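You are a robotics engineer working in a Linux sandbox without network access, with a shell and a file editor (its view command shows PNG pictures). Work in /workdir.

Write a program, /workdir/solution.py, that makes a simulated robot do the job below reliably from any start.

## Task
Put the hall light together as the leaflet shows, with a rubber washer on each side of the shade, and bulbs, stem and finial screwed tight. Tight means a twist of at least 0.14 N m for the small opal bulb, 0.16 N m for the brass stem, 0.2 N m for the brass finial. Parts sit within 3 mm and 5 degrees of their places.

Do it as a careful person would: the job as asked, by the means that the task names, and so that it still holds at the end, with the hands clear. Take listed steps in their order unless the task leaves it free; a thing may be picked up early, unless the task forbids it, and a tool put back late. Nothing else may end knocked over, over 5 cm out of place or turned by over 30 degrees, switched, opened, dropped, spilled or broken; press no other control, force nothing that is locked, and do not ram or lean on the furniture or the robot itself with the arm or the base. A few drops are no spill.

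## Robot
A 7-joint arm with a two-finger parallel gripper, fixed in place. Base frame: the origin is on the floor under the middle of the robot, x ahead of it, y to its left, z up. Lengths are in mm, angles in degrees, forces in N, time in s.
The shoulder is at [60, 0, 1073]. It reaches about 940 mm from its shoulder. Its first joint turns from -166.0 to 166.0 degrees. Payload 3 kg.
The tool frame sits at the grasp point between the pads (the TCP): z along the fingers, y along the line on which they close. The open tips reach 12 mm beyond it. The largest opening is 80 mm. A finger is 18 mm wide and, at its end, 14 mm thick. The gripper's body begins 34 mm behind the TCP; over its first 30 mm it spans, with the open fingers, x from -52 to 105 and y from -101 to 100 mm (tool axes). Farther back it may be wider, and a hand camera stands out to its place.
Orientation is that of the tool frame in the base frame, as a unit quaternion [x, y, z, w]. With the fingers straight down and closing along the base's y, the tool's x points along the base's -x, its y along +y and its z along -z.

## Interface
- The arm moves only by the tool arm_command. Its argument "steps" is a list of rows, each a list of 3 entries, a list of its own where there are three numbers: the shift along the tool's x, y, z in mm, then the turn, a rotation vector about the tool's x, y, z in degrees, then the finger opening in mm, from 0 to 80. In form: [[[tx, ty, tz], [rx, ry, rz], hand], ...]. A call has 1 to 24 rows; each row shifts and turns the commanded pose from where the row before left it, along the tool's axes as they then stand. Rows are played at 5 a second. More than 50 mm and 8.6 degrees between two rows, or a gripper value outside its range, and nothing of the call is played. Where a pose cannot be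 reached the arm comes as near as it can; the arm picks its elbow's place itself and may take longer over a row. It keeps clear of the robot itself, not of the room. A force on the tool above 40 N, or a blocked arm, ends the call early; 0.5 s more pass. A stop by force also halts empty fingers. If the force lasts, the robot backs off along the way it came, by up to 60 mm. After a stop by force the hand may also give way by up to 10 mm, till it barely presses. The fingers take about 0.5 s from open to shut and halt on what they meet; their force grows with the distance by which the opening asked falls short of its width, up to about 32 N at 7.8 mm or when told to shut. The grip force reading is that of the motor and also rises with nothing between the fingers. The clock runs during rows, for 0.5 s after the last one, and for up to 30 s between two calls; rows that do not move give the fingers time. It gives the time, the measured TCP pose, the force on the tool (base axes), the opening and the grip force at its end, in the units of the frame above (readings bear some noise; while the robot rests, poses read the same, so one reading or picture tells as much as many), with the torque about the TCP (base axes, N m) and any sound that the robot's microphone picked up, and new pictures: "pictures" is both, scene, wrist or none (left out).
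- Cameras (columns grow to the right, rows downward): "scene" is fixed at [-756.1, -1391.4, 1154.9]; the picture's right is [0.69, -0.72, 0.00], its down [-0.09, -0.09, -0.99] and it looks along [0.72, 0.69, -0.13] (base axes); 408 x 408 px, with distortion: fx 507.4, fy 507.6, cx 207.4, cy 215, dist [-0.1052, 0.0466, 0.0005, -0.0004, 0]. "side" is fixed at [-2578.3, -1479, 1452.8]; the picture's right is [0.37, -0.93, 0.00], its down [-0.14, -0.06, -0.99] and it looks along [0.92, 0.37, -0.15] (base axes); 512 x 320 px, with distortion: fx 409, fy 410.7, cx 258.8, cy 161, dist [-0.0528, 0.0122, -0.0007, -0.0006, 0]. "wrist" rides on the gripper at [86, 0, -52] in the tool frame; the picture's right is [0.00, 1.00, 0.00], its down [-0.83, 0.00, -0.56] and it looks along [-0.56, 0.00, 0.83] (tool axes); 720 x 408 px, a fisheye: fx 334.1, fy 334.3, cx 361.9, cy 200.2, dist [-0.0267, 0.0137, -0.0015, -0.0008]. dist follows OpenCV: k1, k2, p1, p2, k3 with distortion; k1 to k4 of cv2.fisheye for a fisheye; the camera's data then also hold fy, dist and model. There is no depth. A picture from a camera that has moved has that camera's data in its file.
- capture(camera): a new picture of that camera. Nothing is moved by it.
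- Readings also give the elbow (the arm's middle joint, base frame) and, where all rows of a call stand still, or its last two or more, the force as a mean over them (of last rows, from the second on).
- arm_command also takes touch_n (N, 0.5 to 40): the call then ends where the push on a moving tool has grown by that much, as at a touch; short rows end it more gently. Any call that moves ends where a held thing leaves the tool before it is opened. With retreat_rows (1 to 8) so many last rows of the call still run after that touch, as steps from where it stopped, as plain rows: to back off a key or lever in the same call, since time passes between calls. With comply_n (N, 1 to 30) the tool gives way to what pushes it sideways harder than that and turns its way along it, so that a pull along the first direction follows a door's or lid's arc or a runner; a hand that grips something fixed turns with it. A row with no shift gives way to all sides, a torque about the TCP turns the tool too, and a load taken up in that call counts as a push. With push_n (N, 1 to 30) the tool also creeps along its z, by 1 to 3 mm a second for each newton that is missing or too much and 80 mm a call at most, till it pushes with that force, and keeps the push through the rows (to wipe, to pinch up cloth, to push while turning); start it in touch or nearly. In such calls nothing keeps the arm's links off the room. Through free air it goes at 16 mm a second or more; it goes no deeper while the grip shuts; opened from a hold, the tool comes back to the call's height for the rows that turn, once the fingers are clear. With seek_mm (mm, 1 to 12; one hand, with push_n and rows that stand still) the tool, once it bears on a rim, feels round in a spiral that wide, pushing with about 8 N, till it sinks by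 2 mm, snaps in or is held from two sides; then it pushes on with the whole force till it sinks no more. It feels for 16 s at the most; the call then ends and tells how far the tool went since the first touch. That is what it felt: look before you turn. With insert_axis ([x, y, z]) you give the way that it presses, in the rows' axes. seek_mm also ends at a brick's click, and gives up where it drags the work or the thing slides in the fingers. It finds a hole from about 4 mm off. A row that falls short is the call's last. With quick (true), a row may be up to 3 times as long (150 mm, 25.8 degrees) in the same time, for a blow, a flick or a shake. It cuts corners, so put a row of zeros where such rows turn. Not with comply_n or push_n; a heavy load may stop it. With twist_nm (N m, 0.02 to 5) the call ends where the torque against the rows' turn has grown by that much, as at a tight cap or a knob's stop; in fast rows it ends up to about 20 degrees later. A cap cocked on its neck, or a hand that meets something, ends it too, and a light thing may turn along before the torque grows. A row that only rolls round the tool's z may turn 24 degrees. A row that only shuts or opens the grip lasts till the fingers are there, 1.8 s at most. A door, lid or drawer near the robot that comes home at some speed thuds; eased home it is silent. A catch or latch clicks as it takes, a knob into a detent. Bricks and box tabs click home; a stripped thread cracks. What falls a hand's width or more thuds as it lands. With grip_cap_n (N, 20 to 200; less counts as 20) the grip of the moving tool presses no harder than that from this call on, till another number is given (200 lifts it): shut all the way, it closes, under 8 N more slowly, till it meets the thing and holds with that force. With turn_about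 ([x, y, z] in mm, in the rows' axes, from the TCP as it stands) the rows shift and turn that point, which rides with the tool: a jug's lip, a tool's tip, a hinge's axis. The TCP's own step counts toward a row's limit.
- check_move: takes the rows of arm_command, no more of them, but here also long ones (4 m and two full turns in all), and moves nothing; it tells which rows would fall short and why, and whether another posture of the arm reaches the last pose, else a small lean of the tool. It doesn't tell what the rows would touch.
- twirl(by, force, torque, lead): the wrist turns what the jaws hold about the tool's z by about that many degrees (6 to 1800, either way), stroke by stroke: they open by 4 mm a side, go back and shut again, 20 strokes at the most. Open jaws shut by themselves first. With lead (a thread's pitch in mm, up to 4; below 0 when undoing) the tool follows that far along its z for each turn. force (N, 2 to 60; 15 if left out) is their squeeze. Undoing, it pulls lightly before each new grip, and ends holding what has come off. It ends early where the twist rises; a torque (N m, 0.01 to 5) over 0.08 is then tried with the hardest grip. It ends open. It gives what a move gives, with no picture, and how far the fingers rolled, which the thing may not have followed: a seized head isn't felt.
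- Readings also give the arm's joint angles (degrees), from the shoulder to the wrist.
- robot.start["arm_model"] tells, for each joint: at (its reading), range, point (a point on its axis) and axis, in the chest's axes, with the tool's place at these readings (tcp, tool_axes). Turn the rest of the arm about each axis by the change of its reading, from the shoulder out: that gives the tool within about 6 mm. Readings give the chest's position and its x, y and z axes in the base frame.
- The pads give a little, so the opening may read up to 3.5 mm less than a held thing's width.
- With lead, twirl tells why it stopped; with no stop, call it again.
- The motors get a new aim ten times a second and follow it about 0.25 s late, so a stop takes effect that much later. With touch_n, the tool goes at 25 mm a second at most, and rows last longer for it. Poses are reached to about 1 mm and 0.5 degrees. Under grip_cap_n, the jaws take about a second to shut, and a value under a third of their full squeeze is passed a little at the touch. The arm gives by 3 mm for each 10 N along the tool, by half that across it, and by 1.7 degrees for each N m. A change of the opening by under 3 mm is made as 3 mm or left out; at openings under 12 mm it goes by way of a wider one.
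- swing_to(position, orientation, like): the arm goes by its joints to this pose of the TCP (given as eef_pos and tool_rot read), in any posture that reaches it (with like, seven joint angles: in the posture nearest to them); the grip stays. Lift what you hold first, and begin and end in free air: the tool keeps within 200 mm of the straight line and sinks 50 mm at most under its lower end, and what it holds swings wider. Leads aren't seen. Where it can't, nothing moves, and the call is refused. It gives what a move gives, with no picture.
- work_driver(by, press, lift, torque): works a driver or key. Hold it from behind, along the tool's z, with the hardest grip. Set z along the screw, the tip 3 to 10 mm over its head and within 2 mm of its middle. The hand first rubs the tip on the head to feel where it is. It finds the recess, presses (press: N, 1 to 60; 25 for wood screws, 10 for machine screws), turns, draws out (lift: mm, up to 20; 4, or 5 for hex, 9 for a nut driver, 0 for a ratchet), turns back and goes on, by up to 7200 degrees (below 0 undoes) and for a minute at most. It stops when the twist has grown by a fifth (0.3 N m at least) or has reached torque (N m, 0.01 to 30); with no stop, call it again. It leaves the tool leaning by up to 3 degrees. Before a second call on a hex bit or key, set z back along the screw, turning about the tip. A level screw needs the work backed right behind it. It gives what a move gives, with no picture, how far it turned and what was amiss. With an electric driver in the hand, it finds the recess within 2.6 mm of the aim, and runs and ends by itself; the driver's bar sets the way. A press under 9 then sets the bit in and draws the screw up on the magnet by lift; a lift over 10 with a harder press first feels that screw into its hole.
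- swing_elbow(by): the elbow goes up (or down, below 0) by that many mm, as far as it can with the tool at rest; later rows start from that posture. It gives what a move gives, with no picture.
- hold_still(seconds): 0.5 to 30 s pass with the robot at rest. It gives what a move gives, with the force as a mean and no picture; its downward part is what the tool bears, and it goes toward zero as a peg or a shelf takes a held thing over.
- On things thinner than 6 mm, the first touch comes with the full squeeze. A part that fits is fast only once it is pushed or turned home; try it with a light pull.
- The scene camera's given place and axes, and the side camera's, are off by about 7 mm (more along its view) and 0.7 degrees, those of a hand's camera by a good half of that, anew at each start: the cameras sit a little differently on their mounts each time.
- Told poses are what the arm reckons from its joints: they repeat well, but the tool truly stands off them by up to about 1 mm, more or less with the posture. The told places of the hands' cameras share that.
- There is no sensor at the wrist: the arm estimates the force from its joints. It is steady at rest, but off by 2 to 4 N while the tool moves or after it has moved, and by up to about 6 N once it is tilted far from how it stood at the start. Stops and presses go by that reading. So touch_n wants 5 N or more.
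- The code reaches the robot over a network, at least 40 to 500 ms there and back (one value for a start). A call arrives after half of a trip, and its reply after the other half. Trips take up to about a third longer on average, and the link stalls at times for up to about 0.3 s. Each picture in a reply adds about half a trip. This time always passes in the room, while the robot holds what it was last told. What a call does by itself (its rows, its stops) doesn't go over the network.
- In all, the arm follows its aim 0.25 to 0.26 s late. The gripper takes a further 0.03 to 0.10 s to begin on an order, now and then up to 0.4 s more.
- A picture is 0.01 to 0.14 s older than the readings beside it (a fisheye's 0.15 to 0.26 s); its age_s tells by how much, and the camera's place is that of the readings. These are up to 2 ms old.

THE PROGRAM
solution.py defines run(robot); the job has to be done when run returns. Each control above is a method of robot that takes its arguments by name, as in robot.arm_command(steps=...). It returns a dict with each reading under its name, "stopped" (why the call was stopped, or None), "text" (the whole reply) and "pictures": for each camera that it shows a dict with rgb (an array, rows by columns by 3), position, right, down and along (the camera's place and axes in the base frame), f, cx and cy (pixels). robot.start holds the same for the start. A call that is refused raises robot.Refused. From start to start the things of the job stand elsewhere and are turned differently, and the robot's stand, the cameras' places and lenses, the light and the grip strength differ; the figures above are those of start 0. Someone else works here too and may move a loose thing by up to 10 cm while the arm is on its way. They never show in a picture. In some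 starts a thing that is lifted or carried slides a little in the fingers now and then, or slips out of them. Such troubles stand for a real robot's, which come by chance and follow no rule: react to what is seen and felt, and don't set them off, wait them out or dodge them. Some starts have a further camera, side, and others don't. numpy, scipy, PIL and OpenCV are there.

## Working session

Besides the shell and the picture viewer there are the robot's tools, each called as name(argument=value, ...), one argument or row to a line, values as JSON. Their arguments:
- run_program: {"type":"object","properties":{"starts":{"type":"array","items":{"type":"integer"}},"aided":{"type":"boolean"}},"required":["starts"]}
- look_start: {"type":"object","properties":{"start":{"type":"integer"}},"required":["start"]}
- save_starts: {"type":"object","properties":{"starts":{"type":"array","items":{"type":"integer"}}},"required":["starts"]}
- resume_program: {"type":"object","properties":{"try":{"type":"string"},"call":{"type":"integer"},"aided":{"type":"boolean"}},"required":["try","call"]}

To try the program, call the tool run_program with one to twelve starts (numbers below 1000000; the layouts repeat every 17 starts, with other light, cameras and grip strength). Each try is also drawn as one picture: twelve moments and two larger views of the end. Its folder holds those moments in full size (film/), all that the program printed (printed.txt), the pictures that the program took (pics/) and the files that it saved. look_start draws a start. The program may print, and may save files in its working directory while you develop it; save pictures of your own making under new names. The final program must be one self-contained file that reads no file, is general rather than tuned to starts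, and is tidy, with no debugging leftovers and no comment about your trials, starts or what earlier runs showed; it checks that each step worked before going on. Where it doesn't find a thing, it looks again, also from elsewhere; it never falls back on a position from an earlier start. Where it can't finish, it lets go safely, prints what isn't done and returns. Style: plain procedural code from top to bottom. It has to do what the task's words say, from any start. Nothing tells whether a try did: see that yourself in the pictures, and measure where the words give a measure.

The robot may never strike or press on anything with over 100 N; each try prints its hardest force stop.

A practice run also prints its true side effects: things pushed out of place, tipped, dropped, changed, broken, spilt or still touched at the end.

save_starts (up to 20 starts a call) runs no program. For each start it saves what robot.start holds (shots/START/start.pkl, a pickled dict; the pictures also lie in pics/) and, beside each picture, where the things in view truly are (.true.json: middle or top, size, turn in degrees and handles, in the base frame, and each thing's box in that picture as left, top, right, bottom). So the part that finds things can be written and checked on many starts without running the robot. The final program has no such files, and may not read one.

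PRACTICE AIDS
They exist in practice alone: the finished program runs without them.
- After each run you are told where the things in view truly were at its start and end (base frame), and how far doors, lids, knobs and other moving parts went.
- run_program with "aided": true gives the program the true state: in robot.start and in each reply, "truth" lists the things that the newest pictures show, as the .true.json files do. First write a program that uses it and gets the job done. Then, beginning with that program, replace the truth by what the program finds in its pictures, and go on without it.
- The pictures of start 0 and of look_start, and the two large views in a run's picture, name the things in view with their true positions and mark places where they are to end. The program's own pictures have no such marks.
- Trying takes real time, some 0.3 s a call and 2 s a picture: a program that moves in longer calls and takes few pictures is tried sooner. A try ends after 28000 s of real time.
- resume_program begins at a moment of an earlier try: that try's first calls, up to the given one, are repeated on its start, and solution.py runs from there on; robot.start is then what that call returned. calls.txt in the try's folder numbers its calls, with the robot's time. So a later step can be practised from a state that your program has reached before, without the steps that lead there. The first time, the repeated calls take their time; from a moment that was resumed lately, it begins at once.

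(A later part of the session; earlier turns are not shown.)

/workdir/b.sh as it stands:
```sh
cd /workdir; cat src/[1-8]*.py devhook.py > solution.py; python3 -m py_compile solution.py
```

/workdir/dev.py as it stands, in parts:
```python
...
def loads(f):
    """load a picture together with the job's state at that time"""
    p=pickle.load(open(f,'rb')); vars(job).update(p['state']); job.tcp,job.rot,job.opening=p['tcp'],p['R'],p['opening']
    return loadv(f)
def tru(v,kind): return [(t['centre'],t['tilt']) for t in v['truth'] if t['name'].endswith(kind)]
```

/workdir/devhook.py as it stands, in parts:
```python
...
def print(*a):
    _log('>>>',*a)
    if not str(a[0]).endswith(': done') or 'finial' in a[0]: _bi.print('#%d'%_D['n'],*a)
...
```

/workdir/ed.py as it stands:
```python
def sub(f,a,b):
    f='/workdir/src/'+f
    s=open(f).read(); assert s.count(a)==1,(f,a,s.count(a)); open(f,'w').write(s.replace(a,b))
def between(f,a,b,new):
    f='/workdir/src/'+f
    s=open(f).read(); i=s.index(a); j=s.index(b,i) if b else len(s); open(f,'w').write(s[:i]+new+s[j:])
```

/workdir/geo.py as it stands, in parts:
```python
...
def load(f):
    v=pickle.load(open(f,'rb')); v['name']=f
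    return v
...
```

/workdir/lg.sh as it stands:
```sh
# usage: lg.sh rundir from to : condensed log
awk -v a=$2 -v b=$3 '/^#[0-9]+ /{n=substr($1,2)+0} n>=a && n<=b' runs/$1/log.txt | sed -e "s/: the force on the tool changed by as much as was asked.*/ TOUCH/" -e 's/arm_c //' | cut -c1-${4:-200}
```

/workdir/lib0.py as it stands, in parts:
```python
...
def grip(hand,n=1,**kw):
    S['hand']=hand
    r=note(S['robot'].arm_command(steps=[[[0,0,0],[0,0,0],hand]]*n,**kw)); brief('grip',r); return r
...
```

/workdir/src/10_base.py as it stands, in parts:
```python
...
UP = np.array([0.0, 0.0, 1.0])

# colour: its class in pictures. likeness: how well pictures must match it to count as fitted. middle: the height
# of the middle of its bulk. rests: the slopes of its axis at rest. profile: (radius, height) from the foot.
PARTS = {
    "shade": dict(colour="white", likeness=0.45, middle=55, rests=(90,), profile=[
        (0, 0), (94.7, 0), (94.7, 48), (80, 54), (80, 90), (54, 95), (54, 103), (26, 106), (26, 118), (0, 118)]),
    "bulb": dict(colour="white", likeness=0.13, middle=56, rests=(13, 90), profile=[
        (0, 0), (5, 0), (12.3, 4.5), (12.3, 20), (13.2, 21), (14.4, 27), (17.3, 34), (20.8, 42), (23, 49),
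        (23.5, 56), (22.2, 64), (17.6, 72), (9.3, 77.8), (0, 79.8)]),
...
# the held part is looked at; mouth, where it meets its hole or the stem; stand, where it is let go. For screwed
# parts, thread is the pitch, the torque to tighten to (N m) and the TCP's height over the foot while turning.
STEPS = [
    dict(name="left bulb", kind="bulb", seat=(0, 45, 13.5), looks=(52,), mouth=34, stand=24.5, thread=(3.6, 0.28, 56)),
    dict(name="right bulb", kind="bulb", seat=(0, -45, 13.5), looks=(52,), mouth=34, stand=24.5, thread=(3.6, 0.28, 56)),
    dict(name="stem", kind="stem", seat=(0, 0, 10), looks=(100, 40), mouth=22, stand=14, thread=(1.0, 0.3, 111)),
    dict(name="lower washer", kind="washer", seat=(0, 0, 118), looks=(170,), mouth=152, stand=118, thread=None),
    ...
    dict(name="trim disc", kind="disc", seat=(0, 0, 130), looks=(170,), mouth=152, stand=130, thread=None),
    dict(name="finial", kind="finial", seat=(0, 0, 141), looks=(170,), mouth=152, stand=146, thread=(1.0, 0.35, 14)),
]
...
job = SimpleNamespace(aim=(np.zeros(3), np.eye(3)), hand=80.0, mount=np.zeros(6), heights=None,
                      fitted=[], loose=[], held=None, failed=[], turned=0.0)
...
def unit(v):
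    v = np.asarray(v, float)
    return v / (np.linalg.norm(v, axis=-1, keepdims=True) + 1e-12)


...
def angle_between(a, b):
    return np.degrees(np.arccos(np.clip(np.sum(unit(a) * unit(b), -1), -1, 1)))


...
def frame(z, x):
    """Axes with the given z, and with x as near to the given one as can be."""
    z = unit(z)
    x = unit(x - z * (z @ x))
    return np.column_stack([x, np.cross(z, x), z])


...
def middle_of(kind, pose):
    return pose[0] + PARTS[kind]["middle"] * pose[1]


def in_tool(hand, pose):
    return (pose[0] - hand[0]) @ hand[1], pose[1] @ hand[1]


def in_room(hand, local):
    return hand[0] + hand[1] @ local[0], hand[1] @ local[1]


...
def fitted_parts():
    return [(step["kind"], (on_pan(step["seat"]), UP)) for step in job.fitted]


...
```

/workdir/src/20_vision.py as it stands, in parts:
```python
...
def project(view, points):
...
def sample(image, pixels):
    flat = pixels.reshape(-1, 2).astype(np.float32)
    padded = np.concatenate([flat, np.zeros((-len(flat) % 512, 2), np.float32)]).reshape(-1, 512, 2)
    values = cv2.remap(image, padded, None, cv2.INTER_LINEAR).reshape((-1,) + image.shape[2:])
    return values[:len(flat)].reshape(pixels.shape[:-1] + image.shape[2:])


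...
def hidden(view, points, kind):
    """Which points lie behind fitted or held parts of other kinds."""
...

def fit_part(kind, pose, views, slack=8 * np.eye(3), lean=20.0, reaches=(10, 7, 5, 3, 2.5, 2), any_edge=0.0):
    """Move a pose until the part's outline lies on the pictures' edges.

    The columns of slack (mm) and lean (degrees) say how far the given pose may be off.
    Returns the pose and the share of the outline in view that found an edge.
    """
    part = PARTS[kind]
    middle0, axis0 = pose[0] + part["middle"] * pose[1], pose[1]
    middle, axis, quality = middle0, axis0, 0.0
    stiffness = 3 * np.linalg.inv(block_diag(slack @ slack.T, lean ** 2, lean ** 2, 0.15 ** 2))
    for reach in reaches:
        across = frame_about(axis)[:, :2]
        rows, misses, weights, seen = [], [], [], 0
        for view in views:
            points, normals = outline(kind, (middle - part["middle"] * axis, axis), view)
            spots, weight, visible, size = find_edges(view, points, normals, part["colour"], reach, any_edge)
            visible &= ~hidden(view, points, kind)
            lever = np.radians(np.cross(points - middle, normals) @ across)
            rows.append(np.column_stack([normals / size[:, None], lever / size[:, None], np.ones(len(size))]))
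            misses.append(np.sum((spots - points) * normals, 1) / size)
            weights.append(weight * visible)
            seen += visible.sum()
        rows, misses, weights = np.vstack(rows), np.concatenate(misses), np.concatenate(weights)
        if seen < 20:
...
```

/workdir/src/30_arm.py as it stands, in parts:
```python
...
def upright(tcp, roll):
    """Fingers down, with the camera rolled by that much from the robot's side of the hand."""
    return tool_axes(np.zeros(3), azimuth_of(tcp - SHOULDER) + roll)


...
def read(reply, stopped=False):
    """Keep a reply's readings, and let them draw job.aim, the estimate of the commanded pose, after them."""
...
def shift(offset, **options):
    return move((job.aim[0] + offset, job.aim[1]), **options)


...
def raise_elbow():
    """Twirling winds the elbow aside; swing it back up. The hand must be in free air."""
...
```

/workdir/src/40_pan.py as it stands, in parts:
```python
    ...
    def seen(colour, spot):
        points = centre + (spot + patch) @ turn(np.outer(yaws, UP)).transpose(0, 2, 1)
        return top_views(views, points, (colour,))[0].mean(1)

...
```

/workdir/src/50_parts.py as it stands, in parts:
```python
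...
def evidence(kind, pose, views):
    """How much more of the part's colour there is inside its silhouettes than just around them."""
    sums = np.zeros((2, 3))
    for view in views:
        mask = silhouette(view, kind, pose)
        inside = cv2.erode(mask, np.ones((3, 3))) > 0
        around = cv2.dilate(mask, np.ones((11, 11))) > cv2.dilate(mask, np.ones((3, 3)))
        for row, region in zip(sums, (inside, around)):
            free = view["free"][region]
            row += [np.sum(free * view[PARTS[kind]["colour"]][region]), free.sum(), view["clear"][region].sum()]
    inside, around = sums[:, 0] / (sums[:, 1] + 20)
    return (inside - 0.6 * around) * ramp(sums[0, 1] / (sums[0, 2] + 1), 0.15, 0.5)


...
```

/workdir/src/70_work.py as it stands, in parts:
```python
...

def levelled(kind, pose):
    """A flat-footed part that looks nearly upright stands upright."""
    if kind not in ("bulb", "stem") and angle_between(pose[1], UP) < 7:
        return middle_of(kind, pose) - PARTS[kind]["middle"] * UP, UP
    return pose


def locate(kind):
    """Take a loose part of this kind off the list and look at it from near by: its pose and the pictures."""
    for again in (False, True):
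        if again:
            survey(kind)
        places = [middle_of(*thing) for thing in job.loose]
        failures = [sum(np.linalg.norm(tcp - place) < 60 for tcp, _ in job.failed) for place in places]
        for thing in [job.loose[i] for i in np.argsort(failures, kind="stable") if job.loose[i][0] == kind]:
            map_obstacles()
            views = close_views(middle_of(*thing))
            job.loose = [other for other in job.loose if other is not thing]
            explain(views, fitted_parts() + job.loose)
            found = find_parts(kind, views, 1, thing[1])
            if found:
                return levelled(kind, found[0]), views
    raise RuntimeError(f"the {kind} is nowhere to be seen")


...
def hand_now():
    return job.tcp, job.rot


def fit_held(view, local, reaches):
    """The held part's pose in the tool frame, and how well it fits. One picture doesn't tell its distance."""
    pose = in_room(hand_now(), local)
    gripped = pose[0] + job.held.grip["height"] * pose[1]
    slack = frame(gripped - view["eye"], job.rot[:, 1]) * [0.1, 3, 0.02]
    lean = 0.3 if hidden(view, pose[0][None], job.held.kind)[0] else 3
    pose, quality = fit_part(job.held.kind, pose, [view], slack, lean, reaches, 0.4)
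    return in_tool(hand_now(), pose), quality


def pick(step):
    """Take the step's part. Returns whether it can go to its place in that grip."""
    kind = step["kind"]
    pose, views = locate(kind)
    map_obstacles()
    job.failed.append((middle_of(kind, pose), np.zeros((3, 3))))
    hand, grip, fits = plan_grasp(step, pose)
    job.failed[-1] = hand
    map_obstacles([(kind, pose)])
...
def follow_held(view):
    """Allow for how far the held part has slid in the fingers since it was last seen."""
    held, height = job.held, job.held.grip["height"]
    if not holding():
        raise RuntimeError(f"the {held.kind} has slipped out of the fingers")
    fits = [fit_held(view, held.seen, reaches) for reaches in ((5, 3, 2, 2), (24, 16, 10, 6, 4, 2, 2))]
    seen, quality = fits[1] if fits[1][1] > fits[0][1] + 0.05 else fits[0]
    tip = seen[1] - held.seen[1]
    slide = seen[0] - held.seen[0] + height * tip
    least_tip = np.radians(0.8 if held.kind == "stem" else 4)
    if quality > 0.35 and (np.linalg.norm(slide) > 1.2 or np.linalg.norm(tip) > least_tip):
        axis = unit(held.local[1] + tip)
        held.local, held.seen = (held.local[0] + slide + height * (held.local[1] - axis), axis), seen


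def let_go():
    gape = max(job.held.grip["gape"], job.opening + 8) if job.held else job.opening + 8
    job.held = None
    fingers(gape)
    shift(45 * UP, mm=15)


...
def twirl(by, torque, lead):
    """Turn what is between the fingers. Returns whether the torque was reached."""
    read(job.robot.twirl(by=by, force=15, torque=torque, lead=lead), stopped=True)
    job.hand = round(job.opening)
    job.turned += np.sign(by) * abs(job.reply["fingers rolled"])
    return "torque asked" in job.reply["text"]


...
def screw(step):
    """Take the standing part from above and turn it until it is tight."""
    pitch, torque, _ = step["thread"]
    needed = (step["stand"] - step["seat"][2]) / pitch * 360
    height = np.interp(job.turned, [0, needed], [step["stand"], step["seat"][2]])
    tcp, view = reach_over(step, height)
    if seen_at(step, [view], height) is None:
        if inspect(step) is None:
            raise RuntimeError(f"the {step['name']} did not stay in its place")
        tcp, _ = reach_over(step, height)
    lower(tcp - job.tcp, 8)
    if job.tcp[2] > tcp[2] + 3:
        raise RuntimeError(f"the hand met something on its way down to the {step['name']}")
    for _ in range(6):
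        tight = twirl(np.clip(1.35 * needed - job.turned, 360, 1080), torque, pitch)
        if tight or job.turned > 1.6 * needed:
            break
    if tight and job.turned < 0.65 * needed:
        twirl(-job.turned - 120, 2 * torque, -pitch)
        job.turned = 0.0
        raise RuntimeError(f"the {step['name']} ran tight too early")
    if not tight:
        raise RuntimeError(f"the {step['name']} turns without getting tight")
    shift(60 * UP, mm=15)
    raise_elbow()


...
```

```bash
cd /workdir; cat > t17.py <<'E'
import sys,re,glob
for d in sys.argv[1:]:
    L=open(d+'/log.txt').read().split('=== step ')[1:]
    out=[]
    for s in L:
        name=s.split(' at call')[0]
        g=re.findall(r'plan_grasp .* tilt (\d+) grip \((\S+), \d+\) fits (\w)',s)
        tries=len(re.findall(r'follow_held',s))
        tl=re.findall(r'tilt (\d+) .*TOUCH',s)
        out.append('%s:%d/%d%s'%(name.split()[-1][:3],len(g),tries,'@'+tl[-1] if tl and tl[-1]!='0' else ''))
    print(d.split('/')[-1].ljust(12),' '.join(o.ljust(12) for o in out))
E
python3 t17.py runs/023_* runs/024_*
```

```text
023_start0   bul:1/1      bul:1/1      ste:1/1      was:1/1      sha:1/1      was:1/1      dis:1/3      fin:1/1     
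023_start13  bul:1/1      bul:1/1      ste:2/1      was:1/2      sha:1/1      was:1/1      dis:1/1      fin:1/1     
023_start2   bul:1/1      bul:2/1      ste:1/1      was:1/2      sha:1/2      was:1/1      dis:1/1      fin:1/1     
023_start3   bul:1/1      bul:1/2      ste:2/11     was:1/1      sha:1/0      was:1/1     
023_start5   bul:2/2      bul:1/1      ste:1/1      was:1/1      sha:1/1      was:1/1      dis:1/1      fin:1/1     
023_start7   bul:1/1      bul:1/1      ste:1/1      was:1/1      sha:1/1      was:1/6      dis:1/1      fin:1/2     
024_start1   bul:1/1      bul:1/1      ste:1/10     was:1/1      sha:1/3      was:1/1      dis:1/1      fin:1/1     
024_start10  bul:1/1      bul:1/1      ste:1/5      was:1/1      sha:1/1      was:1/1      dis:1/1      fin:2/1     
024_start11  bul:1/2      bul:1/9      ste:1/5      was:1/1      sha:1/2      was:1/1      dis:1/1      fin:1/1     
024_start12  bul:1/1      bul:2/1      ste:1/2      was:1/3      sha:1/1      was:1/4      dis:1/1      fin:1/1     
024_start14  bul:1/3      bul:1/1      ste:2/2      was:1/1      sha:1/1      was:1/1      dis:1/1      fin:1/2     
024_start15  bul:1/1      bul:1/1      ste:1/2      was:1/1      sha:1/1      was:1/1      dis:1/1      fin:1/9     
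024_start16  bul:1/2      bul:1/1      ste:1/2      was:1/1      sha:1/1      was:1/1      dis:1/1      fin:1/1     
024_start21  bul:1/1      bul:1/3      ste:1/11     was:1/1      sha:1/3      was:1/1      dis:1/1      fin:1/2     
024_start3   bul:1/1      bul:1/2      ste:2/2      was:1/3      sha:1/1      was:1/1      dis:1/1      fin:2/1     
024_start6   bul:1/1      bul:2/1      ste:1/2      was:1/1      sha:1/1      was:1/1      dis:1/1      fin:1/1     
024_start8   bul:1/1      bul:1/5      ste:1/2      was:1/2      sha:1/1      was:1/1      dis:1/1      fin:1/6     
024_start9   bul:1/1      bul:1/1      ste:2/30     was:1/1      sha:1/1      was:1/1      dis:1/1      fin:1/7     
```

```bash
cd /workdir; cat > t18.py <<'E'
import sys,re
for a in sys.argv[1:]:
    d,k=a.split(':'); s=open('runs/'+d+'/log.txt').read().split('=== step ')[int(k)+1]
    print('==',a); last=None; call=0; tries=[]
    for l in s.split('\n'):
        l=re.sub(r' +',' ',l.strip()).replace('[ ','[')
        m=re.match(r'#(\d+)',l)
        if m: call=m[1]
        if l.startswith('plan_grasp'): print(l[l.index('tilt'):])
        if l.startswith(('pick','follow_held')):
            loc=l[l.index('mid'):l.index('ax')+l[l.index('ax'):].index(']')+1]
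            if loc!=last or not tries:
                if tries: print('   ',' '.join(tries)); tries=[]
                print(' #'+call,l[:4],loc,l[l.find(' t',l.index('ax')):]); last=loc
        if l.startswith('lower') and 'foot' in l:
            f=[float(x) for x in re.findall(r'-?[\d.]+',l)]
            if 'True' in l or f[2]<prev-5: tries.append('%s(%.1f,%.1f,%.0f)'%(l[6],*f))
            prev=f[2] if 'False' in l else -99
        elif l.startswith('lower'): prev=-99
        if l.startswith('>>>'): print('   ',' '.join(tries),l); tries=[]
E
python3 t18.py 024_start1:2 024_start21:2 024_start10:2 024_start11:2 024_start11:1 024_start8:1 024_start15:7 024_start8:7 024_start9:7 024_start1:4 024_start12:5
```

```text
== 024_start1:2
tilt 50 grip (126, 24) fits True
 #92 pick mid [16.2 0. 21.7] ax [-39.3 -0. -41.7]  t93 ERR [-0.8 -0.9 0.7] t-1
 #94 foll mid [16.6 0.1 22.4] ax [-37.2 0. -43.6]  t3 ERR [0.1 -2.6 -1. ] t-0
 #96 foll mid [16.6 0.1 22.4] ax [-37.2 0. -43.6]  t3 ERR [0. -2.1 -0.7] t-1
    T(0.1,0.3,21) T(0.2,-0.5,21) T(-0.0,-2.5,21) T(0.3,1.6,21) T(-2.0,-1.1,21) T(1.5,-0.5,21) T(-1.2,0.6,21) T(1.5,0.8,21) T(1.0,-1.6,13) >>> stem: done
== 024_start21:2
tilt 25 grip (102, 41) fits True
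 #101 pick mid [0.8 0. 3.1] ax [-49. 0. -29.6]  t84 ERR [-1.1 1.4 0.1] t-0
 #104 foll mid [1.1 -0.1 3.5] ax [-48.6 0.4 -30.4]  t1 ERR [-0.8 1.7 -0.7] t1
 #106 foll mid [1.1 -0.1 3.5] ax [-48.6 0.4 -30.4]  t1 ERR [-1.2 2.2 -0.2] t1
    T(-0.0,0.1,25)
 #110 foll mid [2.6 -0.3 5.6] ax [-48.1 0.1 -31.1]  t2 ERR [-2.1 2.7 0.6] t2
    T(0.3,-0.1,23) T(2.1,-1.8,23) T(-1.6,1.8,22) T(-0.6,-1.3,22) T(2.0,-0.0,23) T(-1.7,-0.8,22) T(0.7,2.1,22)
 #138 foll mid [2.6 -0.3 5.5] ax [-48.8 -0.1 -30.1]  t1 ERR [-1.9 2.8 0.3] t-0
    T(2.3,-2.8,22) T(-1.1,2.1,14) >>> stem: done
== 024_start10:2
tilt 32 grip (102, 41) fits True
 #92 pick mid [-0.5 0. 9.4] ax [-44.7 0. -35.8]  t82 ERR [0.3 -0.8 -0.4] t0
 #95 foll mid [-0.2 0.2 10. ] ax [-45.1 -0.5 -35.3]  t1 ERR [-0.6 0. -0.2] t-0
 #97 foll mid [-0.2 0.3 10. ] ax [-44.2 -0.5 -36.4]  t1 ERR [-0.9 1.3 -0.5] t-0
    T(-0.1,-0.2,22) T(0.3,0.0,22) T(1.0,-1.7,22) T(-1.9,2.5,14) >>> stem: done
== 024_start11:2
tilt 29 grip (126, 24) fits True
 #127 pick mid [21.8 0. 20.4] ax [-50.2 -0. -27.7]  t84 ERR [0. 0.2 -0.4] t-0
 #129 foll mid [22.2 -0. 21. ] ax [-49.6 0.7 -28.6]  t1 ERR [-0.1 1.4 -1.1] t1
 #131 foll mid [22.2 -0. 21. ] ax [-49.6 0.7 -28.6]  t1 ERR [0.1 1.8 -0.7] t1
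    T(0.3,-0.0,22) T(0.3,0.2,21) T(1.1,-1.6,21) T(-0.8,2.4,13) >>> stem: done
== 024_start11:1
tilt 5 grip (56, 58) fits True
 #67 pick mid [0.4 0. 1.3] ax [4.4 0.2 -57.1]  t6 ERR [-0.1 2.7 2. ] t5
 #69 foll mid [1.1 -0. 2.5] ax [-3.5 3.8 -57.1]  t9 ERR [-0.9 0.2 0.4] t2
    T(0.2,-45.0,34)
 #74 foll mid [0.1 0. 0.8] ax [-6.4 4.1 -56.8]  t3 ERR [-0.4 0.2 2.2] t-1
    T(0.1,-44.4,36) T(-2.9,-44.9,34) T(1.7,-44.3,36) T(-1.4,-43.8,34) T(-1.3,-46.4,34) T(1.7,-43.6,36) T(1.1,-46.6,36) T(-3.7,-45.0,26) >>> right bulb: done
== 024_start8:1
tilt 5 grip (56, 58) fits True
 #62 pick mid [0.2 0. 1.4] ax [4. 0.3 -57.2]  t6 ERR [0. 2.7 1.5] t5
 #64 foll mid [0.3 0. 1.6] ax [-5.5 3.8 -56.9]  t10 ERR [-1.1 0.8 0.8] t3
    T(-0.1,-45.2,35) T(-1.0,-45.2,33) T(-1.9,-44.6,32) T(1.9,-44.9,35) T(-1.9,-43.4,26) >>> right bulb: done
== 024_start15:7
tilt 5 grip (6, 38) fits True
 #197 pick mid [0.3 0. 7.8] ax [-5.2 0. -57.1]  t0 ERR [-2. 0.2 -0.7] t-1
 #199 foll mid [0.3 0. 7.8] ax [-5.2 0. -57.1]  t0 ERR [-2.2 -0.1 -1. ] t-1
    T(0.2,-0.2,151) T(0.3,0.3,151) T(-2.3,-0.5,149) T(1.7,0.6,151) T(-0.5,1.5,151) T(-1.6,-1.0,150) T(1.6,1.6,151) T(1.0,-0.6,152) T(-2.7,-0.9,146) >>> finial: done
== 024_start8:7
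tilt 10 grip (6, 38) fits True
 #216 pick mid [0.4 0. 8.8] ax [-10.1 0. -56.4]  t0 ERR [0.7 0.3 -0.5] t0
 #218 foll mid [0.4 0. 8.8] ax [-10.1 0. -56.4]  t0 ERR [0.5 -0. -0.7] t0
    T(-0.3,0.5,152) T(0.3,0.4,152) T(-1.3,0.3,152) T(1.4,0.1,152) T(-1.3,2.2,152) T(-0.5,-1.6,146) >>> finial: done
== 024_start9:7
tilt 0 grip (6, 38) fits True
 #335 pick mid [0.3 0. 8.6] ax [-0.2 0. -57.3]  t0 ERR [-0. -0.1 -1. ] t0
 #337 foll mid [-0.5 -0. 7.4] ax [0.5 -3.9 -57.2]  t4 ERR [1.1 -1.1 0.5] t4
    T(0.7,-0.3,153) T(-0.2,-0.6,153) T(-1.2,-0.3,153) T(1.4,0.2,153) T(-0.9,1.7,153) T(-0.8,-1.7,153) T(1.9,1.6,148) >>> finial: done
== 024_start1:4
tilt 0 grip (112, 66) fits True
 #173 pick mid [-0.9 0. 63.5] ax [0. -0. -57.3]  t0 ERR [0.2 0.3 0. ] t0
 #175 foll mid [-0.2 -0. 64.6] ax [2.1 0.6 -57.3]  t2 ERR [-1. 0.2 -0.1] t1
    T(-0.2,-0.0,39)
 #181 foll mid [1.5 -0. 67.2] ax [2.1 0.5 -57.3]  t0 ERR [-3.1 0.5 0.3] t-1
    T(0.1,0.6,38) T(-1.9,0.4,9) >>> shade: done
== 024_start12:5
tilt 0 grip (2, 43) fits True
 #180 pick mid [-0.4 0. 7.8] ax [0.1 0. -57.3]  t0 ERR [2.2 0.5 -1. ] t-1
 #182 foll mid [-0.4 0. 7.8] ax [0.1 0. -57.3]  t0 ERR [0. 1.2 -1.2] t-1
    T(-0.2,0.8,149) T(-0.4,1.0,149) T(1.1,-1.5,151) T(-0.7,1.0,129) >>> upper washer: done
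```

```bash
cd /workdir; n=$(grep -m1 "stops so far" runs/024_start15/log.txt | cut -d' ' -f1 | tr -d '#'); sh lg.sh 024_start15 $((n-9)) $((n+2)) 330; echo; sh lg.sh 024_start16 178 245 200 | grep -E "find_parts fin|>>>|plan_grasp|pick|picture.*finial|lower"; echo;  sh lg.sh 024_start10 210 236 250 | grep -E "find_parts fin|>>>|plan_grasp|pick|picture.*finial|lower|left the"
```

```text
#63 218s 17 h 0.0 [540.9, 275.6, 860.0] tilt 38 F [0.5, 2.6, 0.2] op 45.8 J [1, 24, 21, 124, 47, 43, -127] 
#64 picture bulb [540, 276, 842] y-60 t1
    fit_held mid [ 0.  -0.   1.2] ax [-38.3   0.7 -42.6] q 0.57
    fit_held mid [ 0.8 -0.   2.4] ax [-36.8   0.8 -43.9] q 0.54
    follow_held local mid [-0.3  0.   0.7] ax [-35.7   0.1 -44.8] bulb [540.7 276.2 843.5] t0 ERR [0.7 0.2 1.5] t-1
    fit_pan [540.  321.3 751.5] yaw 0.8 q 0.99
#65 221s 7 6 h 0.0 [540.7, 275.6, 844.6] tilt 38 F [-2.7, 1.1, 0.2] op 45.8 J [1, 26, 21, 124, 47, 42, -128] 
    lower False foot [  0.3 -45.2  36.7]
#66 223s 7 6 h 0.0 [541.1, 275.0, 833.5] tilt 38 F [-2.4, 2.2, 1.6] op 45.6 J [1, 28, 22, 124, 48, 40, -129] ['stopped in row 7 TOUCH
    lower True foot [  0.9 -45.6  25.6]
#67 224s 2 h 58.0 [541.6, 275.5, 833.6] tilt 38 F [0.1, 2.9, 2.4] op 57.6 J [1, 28, 22, 124, 47, 40, -129] 
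#68 225s 3 h 58.0 [541.4, 275.8, 878.7] tilt 38 F [-1.8, 2.7, 0.3] op 57.6 J [0, 22, 22, 125, 46, 45, -126] 
#69 228s 10 h 64.0 [541.5, 276.6, 882.4] tilt 0 F [-0.5, 0.9, 0.8] op 63.6 J [23, 17, 7, 126, -4, 36, -88] 
#70 picture bulb [541, 276, 815] y-60 t0
    seen_at 24.3 q 0.75 ev 0.47 bulb [540.5 276.4 815.8] t2 ERR [-0.5  0.4  0.8] t2
#71 233s 18 8 h 64.0 [540.2, 276.0, 831.2] tilt 0 F [-1.0, 0.7, 0.4] op 63.6 J [23, 24, 6, 126, -5, 30, -86] 
    lower False 
#72 235s twirl 1080.0 15 0.28 3.6 h  [540.0, 275.7, 831.7] tilt 0 F [-1.4, -0.1, -0.5] op 46.7 J [23, 24, 6, 126, -5, 30, -86] ['stops so far: 1, the hardest at 40 N', 'stopped: the force on the tool passed its limit at 40 N (the readings are from after the stop); the commanded ', 'fingers rolled: 0.0', 'strokes: 0']
#73 300s twirl 1080.0 15 0.28 3.6 h  [539.9, 275.8, 822.1] tilt 1 F [0.7, 1.5, 0.1] op 70.3 J [48, 26, -18, 125, 15, 31, 80] ['stops so far: 1, the hardest at 40 N', 'fingers rolled: 1080.0', 'strokes: 7']
#74 313s twirl 405.0 15 0.28 3.6 h  [540.1, 275.4, 822.1] tilt 0 F [-1.0, 1.9, -0.5] op 69.7 J [49, 26, -19, 126, 17, 31, 87] ['stops so far: 1, the hardest at 40 N', 'fingers rolled: 7.0', 'strokes: 2', 'stopped: the twist at the wrist rose to the torque asked for']

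    lower False 
    pick local mid [0.8 0.  6.7] ax [  5.1   0.  -57.1] disc [609.1 545.7 765.1] t0 ERR [-0.9  0.7 -0.9] t0
    lower False foot [  0.5  -0.3 155.5]
    lower True foot [  0.3  -0.6 129.1]
>>> trim disc: done
    find_parts finial [505.8 715.1 755.3] t10 ERR [-0.2  1.1 -0.7] t10
>>> finial: there is no way to grip the finial where it is
    find_parts finial [502.1 719.2 748.8] t113 ERR [-3.9  5.2 -7.2] t113
    find_parts finial [505.4 715.1 755.8] t9 ERR [-0.6  1.1 -0.2] t9
>>> finial: there is no way to grip the finial where it is
    find_parts finial [505.7 715.7 749.8] t119 ERR [-0.3  1.7 -6.2] t119
    find_parts finial [504.2 714.4 755.4] t2 ERR [-1.8  0.4 -0.6] t2
    plan_grasp [503.4 711.9 755. ] tilt 15 grip (6, 38) fits True
    lower False 
#242 picture finial [504, 714, 756] y-33 t1
    pick local mid [-0.3  0.   9.5] ax [-14.8  -0.  -55.4] finial [503.1 714.5 755.4] t0 ERR [-0.9  0.5 -0.6] t-1
#244 picture finial [539, 271, 939] y-113 t1
    lower False foot [ -0.3   0.6 154.3]

    pick local mid [ 0.7  0.  10.7] ax [-14.8  -0.  -55.4] finial [592.9 650.5 767.7] t0 ERR [-0.1 -0.5 -0.3] t0
#212 752s 16 h 0.0 [592.0, 648.5, 887.3] tilt 15 F [-0.6, 2.8, -1.5] op 0.0 J [62, 64, -24, 52, 29, 53, -20] ['stopped in row 4: the held thing left the tool; the commanded pose is now the measured one']
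>>> finial: the arm was stopped on its way (stopped in row 4: the held thing left the tool; the commanded pose is now the measured one)
#217 picture finial [599, 650, 768] y-141 t0
    find_parts finial [599.2 649.  768.6] t2 ERR [ 0.2 -1.   0.6] t2
    find_parts finial [599.7 649.2 767.3] t1 ERR [ 0.7 -0.8 -0.7] t1
    plan_grasp [598.2 646.  766.7] tilt 20 grip (6, 38) fits True
```

```bash
cd /workdir; cat > t19.py <<'E'
import sys,glob,pickle,numpy as np
for d in sys.argv[1:]:
    known=[]; out=[]
    for f in sorted(glob.glob(d+'/p[0-9]*.pkl')):
        p=pickle.load(open(f,'rb')); st=p['state']; n=len(st['fitted'])
        cur=['bulb','bulb','stem','washer','shade','washer','disc','finial',''][n]
        for t in p['truth'] or []:
            k=t['name'].split()[-1]
            if k not in('bulb','stem','washer','shade','disc','finial','pan') or 'tilt' not in t: continue
            c=np.array(t['centre']); same=[x for x in known if x[0]==k]
            if any(np.linalg.norm(x[1]-c)<6 for x in same): continue
            if len(same)>=(2 if k in('bulb','washer') else 1) and (k!=cur or not st['held']) and c[2]<800: out.append('%s %s %s t%d (step %s)'%(f[-7:-4],k,c,t['tilt'],cur))
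            known.append((k,c))
    print(d,out)
E
python3 t19.py runs/023_* runs/024_*
```

```text
runs/023_start0 []
runs/023_start13 ['093 stem [490. 364. 764.] t84 (step stem)']
runs/023_start2 ['068 bulb [546. 407. 771.] t79 (step bulb)']
runs/023_start3 ['099 stem [504. 526. 764.] t84 (step stem)']
runs/023_start5 ['041 bulb [393. 644. 772.] t77 (step bulb)']
runs/023_start7 []
runs/024_start1 []
runs/024_start10 ['217 finial [599. 650. 768.] t0 (step finial)']
runs/024_start11 []
runs/024_start12 ['068 bulb [472. 592. 772.] t77 (step bulb)']
runs/024_start14 ['102 stem [755.  35. 764.] t84 (step stem)']
runs/024_start15 []
runs/024_start16 []
runs/024_start21 []
runs/024_start3 ['098 stem [502. 527. 764.] t84 (step stem)', '226 finial [528. 586. 763.] t111 (step finial)']
runs/024_start6 ['069 bulb [520. 591. 772.] t77 (step bulb)']
runs/024_start8 []
runs/024_start9 ['206 stem [550. 142. 764.] t84 (step stem)']
```

```bash
cd /workdir; ls shots/1 shots/1/pics; cat > t20.py <<'E'
import sys,glob,pickle,json,numpy as np
for d in sys.argv[1:]:
    s=int(d.split('start')[1])%17
    T=[]
    for f in glob.glob('shots/%d/**/*.true.json'%s,recursive=True):
        j=json.load(open(f)); T+=j if isinstance(j,list) else j['things']
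    first={}
    for f in sorted(glob.glob(d+'/p0[0-2]*.pkl')):
        for t in pickle.load(open(f,'rb'))['truth'] or []:
            k=t['name'].split()[-1]
            if k in('bulb','stem','washer','shade','disc','finial','pan') and 'centre' in t:
                same=[np.linalg.norm(np.array(t['centre'])-u['centre']) for u in T if u['name']==t['name'] and 'centre' in u]
                if not same or min(same)>4: first[(k,tuple(t['centre']))]=(f[-7:-4],same and round(min(same)))
    print(d,first)
E
python3 t20.py runs/023_* runs/024_*
```

```text
shots/1:
pics
start.pkl

shots/1/pics:
000_scene.json
000_scene.png
000_scene.true.json
000_side.json
000_side.png
000_side.true.json
000_wrist.json
000_wrist.png
000_wrist.true.json
runs/023_start0 {('pan', (573.0, -191.0, 769.0)): ('028', [])}
runs/023_start13 {}
runs/023_start2 {}
runs/023_start3 {}
runs/023_start5 {('pan', (540.0, 270.0, 769.0)): ('028', [])}
runs/023_start7 {}
runs/024_start1 {}
runs/024_start10 {('pan', (540.0, 320.0, 769.0)): ('028', [])}
runs/024_start11 {('pan', (640.0, 320.0, 769.0)): ('028', [])}
runs/024_start12 {}
runs/024_start14 {}
runs/024_start15 {}
runs/024_start16 {('pan', (540.0, 270.0, 769.0)): ('028', [])}
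runs/024_start21 {}
runs/024_start3 {}
runs/024_start6 {}
runs/024_start8 {('pan', (540.0, 370.0, 769.0)): ('028', [])}
runs/024_start9 {}
```

```bash
cd /workdir; python3 - <<'E'
from ed import *
import re
f='10_base.py'
between(f,"# colour: its class","PARTS = {",'''# colour: its class in pictures. likeness: how well pictures must match it to count as fitted. wobble: by how many
# degrees pictures may misjudge its axis. middle: the height of the middle of its bulk. rests: the slopes of its
# axis at rest. profile: its outline as (radius, height) from the foot.
''')
s=open('src/'+f).read()
for k,v in dict(shade=3,bulb=5,stem=0.8,disc=8,finial=8,washer=8).items():
    s,n=re.subn(r'("%s": dict\(colour="\w+", likeness=[\d.]+, )middle'%k,r'\1wobble=%s, middle'%v,s); assert n==1
s=s.replace("thread=(3.6, 0.28, 56)","thread=(3.6, 0.14, 56)").replace("thread=(1.0, 0.3, 111)","thread=(1.0, 0.16, 111)").replace("thread=(1.0, 0.35, 14)","thread=(1.0, 0.2, 14)")
s=s.replace("the torque to tighten to (N m)","the torque that counts as tight (N m)")
open('src/'+f,'w').write(s)
f='70_work.py'
between(f,"def levelled","def locate",'''def levelled(kind, pose):
    """A part that looks nearly upright stands upright."""
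    if angle_between(pose[1], UP) < 1.7 * PARTS[kind]["wobble"]:
        return middle_of(kind, pose) - PARTS[kind]["middle"] * UP, UP
    return pose


''')
between(f,"def fit_held","def pick",'''def fit_held(view, local, reaches):
    """The held part's pose in the tool frame, and how well it fits.

    One picture doesn't tell distance, so the part is taken to slide along its axis, and to tip only if that shows.
    """
    kind, (foot, axis) = job.held.kind, in_room(hand_now(), local)
    shows = sample(view["clear"], project(view, foot[None]))[0] > 0.9 and not hidden(view, foot[None], kind)[0]
    slack = frame(axis, job.rot[:, 1]) * [0.1, 0.15, 3]
    pose, quality = fit_part(kind, (foot, axis), [view], slack, 3 if shows else 0.3, reaches, 0.4, job.held.grip["height"])
    return in_tool(hand_now(), pose), quality


''')
between(f,"    tip = seen[1] - held.seen[1]","def let_go",'''    tip = seen[1] - held.seen[1]
    slide = seen[0] - held.seen[0] + height * tip
    tip *= np.linalg.norm(tip) > np.radians(PARTS[held.kind]["wobble"])
    slide *= np.linalg.norm(slide) > 1.2
    if quality > 0.35:
        held.local, held.seen = [(foot + slide - height * tip, unit(axis + tip)) for foot, axis in (held.local, held.seen)]


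''')
between(f,"    for _ in range(6):\n        tight","    shift(60 * UP, mm=15)\n    raise_elbow()",'''    for _ in range(6):
        tight = twirl(np.clip(1.35 * needed - job.turned, 360, 1080), torque + 0.14, pitch)
        if tight or job.turned > 1.5 * needed:
            break
    if tight and job.turned < 0.65 * needed:
        twirl(-job.turned - 120, torque + 0.5, -pitch)
        job.turned = 0.0
        raise RuntimeError(f"the {step['name']} ran tight too early")
    # The fingers may slip round a tight part before the full torque is reached.
    if not (tight or twirl(360, 1.2 * torque, pitch)):
        raise RuntimeError(f"the {step['name']} turns without getting tight")
''')
f='20_vision.py'
sub(f,'''def fit_part(kind, pose, views, slack=8 * np.eye(3), lean=20.0, reaches=(10, 7, 5, 3, 2.5, 2), any_edge=0.0):
    """Move a pose until the part's outline lies on the pictures' edges.

    The columns of slack (mm) and lean (degrees) say how far the given pose may be off.
    Returns the pose and the share of the outline in view that found an edge.
    """
    part = PARTS[kind]
    middle0, axis0 = pose[0] + part["middle"] * pose[1], pose[1]
''','''def fit_part(kind, pose, views, slack=8 * np.eye(3), lean=20.0, reaches=(10, 7, 5, 3, 2.5, 2), any_edge=0.0, pivot=None):
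    """Move a pose until the part's outline lies on the pictures' edges.

    The columns of slack (mm) and lean (degrees) say how far the given pose may be off at the height pivot,
    or else at the part's middle. Returns the pose and the share of the outline in view that found an edge.
    """
    pivot = pivot or PARTS[kind]["middle"]
    middle0, axis0 = pose[0] + pivot * pose[1], pose[1]
''')
s=open('src/'+f).read().replace('part["middle"]','pivot').replace('part["colour"]','PARTS[kind]["colour"]'); open('src/'+f,'w').write(s)
E
sh b.sh; cat > t21.py <<'E'
# replay in-hand tracking offline
from dev import *
import re
for a in sys.argv[1:]:
    d,k=a.split(':'); s=open('runs/'+d+'/log.txt').read().split('=== step ')[int(k)+1]
    pics=[]; last=None; out=[]
    for l in s.split('\n'):
        m=re.match(r'#(\d+) picture',l)
        if m: last=int(m[1])
        if l.startswith('    pick'): pics=[last]
        if l.startswith('    follow_held'): pics.append(last)
        if l.startswith('>>>') and 'go into' in l: break
    for i,n in enumerate(pics[:6]):
        v=loads('runs/%s/p%03d.pkl'%(d,n))
        if i==0:
            H=job.held; seen,_=fit_held(v,H.local,(8,5,3,2,2)); H.seen=tuple(np.where([True,False,True],seen,H.local))
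        else:
            job.held=H; v['things']=fitted_parts(); follow_held(v)
        p=in_room(hand_now(),H.local); c=p[0]+p[1]*PARTS[H.kind]['profile'][-1][1]/2
        ts=tru(v,H.kind)
        if ts:
            t=min(ts,key=lambda t:np.linalg.norm(t[0]-c))
            out.append('(%.1f %.1f %.1f t%+.0f)'%(*(c-t[0]),angle_between(p[1],UP)-t[1]))
    print(a,*out)
E
python3 t21.py 023_start3:2 024_start9:2 024_start1:2 024_start21:2 024_start10:2 024_start11:2 024_start11:1 024_start8:1 024_start15:7 024_start21:7 024_start9:7 024_start1:4 024_start21:4 024_start12:5 024_start21:1 024_start14:0 024_start3:3 2>&1 | tail -20
```

```text
023_start3:2 (-0.5 0.1 -0.3 t+0) (0.2 -0.9 3.4 t-1) (0.5 0.1 3.4 t+1) (0.1 0.5 0.1 t+0) (0.2 -0.2 0.5 t+0) (0.7 -0.3 -0.2 t+0)
024_start9:2 (0.4 -0.0 -1.4 t-0) (-0.1 1.7 -0.2 t-1) (-0.5 1.4 -0.8 t+0) (-0.5 1.2 -0.3 t+0) (-0.7 1.7 -0.1 t-0) (-0.8 1.7 -0.6 t-1)
024_start1:2 (-0.8 -0.9 0.7 t-1) (-0.2 -0.8 -0.1 t+1) (-0.2 -0.3 0.2 t-0) (-0.9 -0.3 0.3 t-0) (-0.2 0.2 -0.4 t-0) (-0.6 -0.3 0.5 t-0)
024_start21:2 (-1.1 1.4 0.1 t-0) (-0.8 1.6 -0.2 t+1) (-1.2 2.1 0.3 t+1) (-1.7 2.1 0.1 t+3) (-2.0 2.5 0.2 t+3) (-1.7 2.7 0.2 t+3)
024_start10:2 (0.3 -0.8 -0.4 t+0) (-0.3 0.4 0.4 t-1) (-0.6 1.4 0.1 t-0) (-0.2 0.9 0.3 t-0) (-0.8 1.3 0.2 t+1) (-0.4 0.9 0.3 t+1)
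024_start11:2 (0.0 0.2 -0.4 t-0) (0.0 0.4 -0.4 t+0) (0.2 0.8 -0.0 t+0) (0.1 1.1 0.2 t-1) (0.0 1.0 -0.9 t-1) (-0.1 1.4 -0.1 t-1)
024_start11:1 (-0.1 2.7 2.0 t+5) (-0.6 0.1 1.0 t+3) (-0.3 0.3 1.1 t-3) (-0.3 -0.2 1.2 t-5) (-0.7 0.1 1.1 t-5) (-0.8 0.2 1.3 t-5)
024_start8:1 (0.0 2.7 1.5 t+5) (-1.1 0.8 0.5 t+3) (-0.9 0.5 0.3 t-6) (-0.8 0.3 0.5 t-5) (-0.9 0.9 0.6 t-5) (-0.3 0.7 1.0 t-5)
024_start15:7 (-2.0 0.2 -0.7 t-1) (-2.2 -0.1 -1.0 t-1) (-2.8 -0.5 -1.0 t-1) (-1.7 -0.8 -0.8 t-1) (-1.9 -0.8 -0.8 t+0) (-2.6 -0.2 -0.4 t+0)
024_start21:7 (-0.2 1.1 -0.2 t+0) (0.2 0.6 0.7 t+0) (0.1 0.6 1.1 t+0)
024_start9:7 (-0.0 -0.1 -1.0 t+0) (0.4 -0.4 -0.6 t+0) (0.8 -0.2 -0.9 t+0) (0.5 0.5 -1.5 t+0) (0.5 -0.1 -1.0 t+0) (0.9 0.0 -0.8 t+0)
024_start1:4 (0.2 0.3 0.0 t+0) (-0.2 0.2 1.0 t-1) (-0.5 0.4 0.2 t+1) (0.5 0.2 0.7 t+1)
024_start21:4 (-0.2 1.4 0.2 t+0) (-0.6 1.1 0.8 t+0) (-0.8 1.6 0.4 t+0) (-0.5 0.8 -0.1 t+0)
024_start12:5 (2.2 0.5 -1.0 t-1) (0.0 1.2 -1.2 t-1) (-0.5 0.7 -1.7 t-1) (-0.0 0.7 -2.3 t-1) (-0.4 1.1 -3.0 t-1)
024_start21:1 (-1.2 0.3 1.2 t+2) (-1.5 2.0 1.8 t-3) (-0.9 2.9 1.6 t-2) (-0.6 2.8 1.7 t-2)
024_start14:0 (1.2 0.5 2.1 t+5) (-1.5 -1.4 1.8 t-5) (-1.3 -0.4 1.8 t-5) (-0.4 -0.8 1.6 t-2)
024_start3:3 (-0.0 0.3 -0.3 t-1) (-0.5 -0.0 -0.1 t-1) (-0.5 -0.3 -0.0 t-1) (0.3 0.1 -0.7 t-1)
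```

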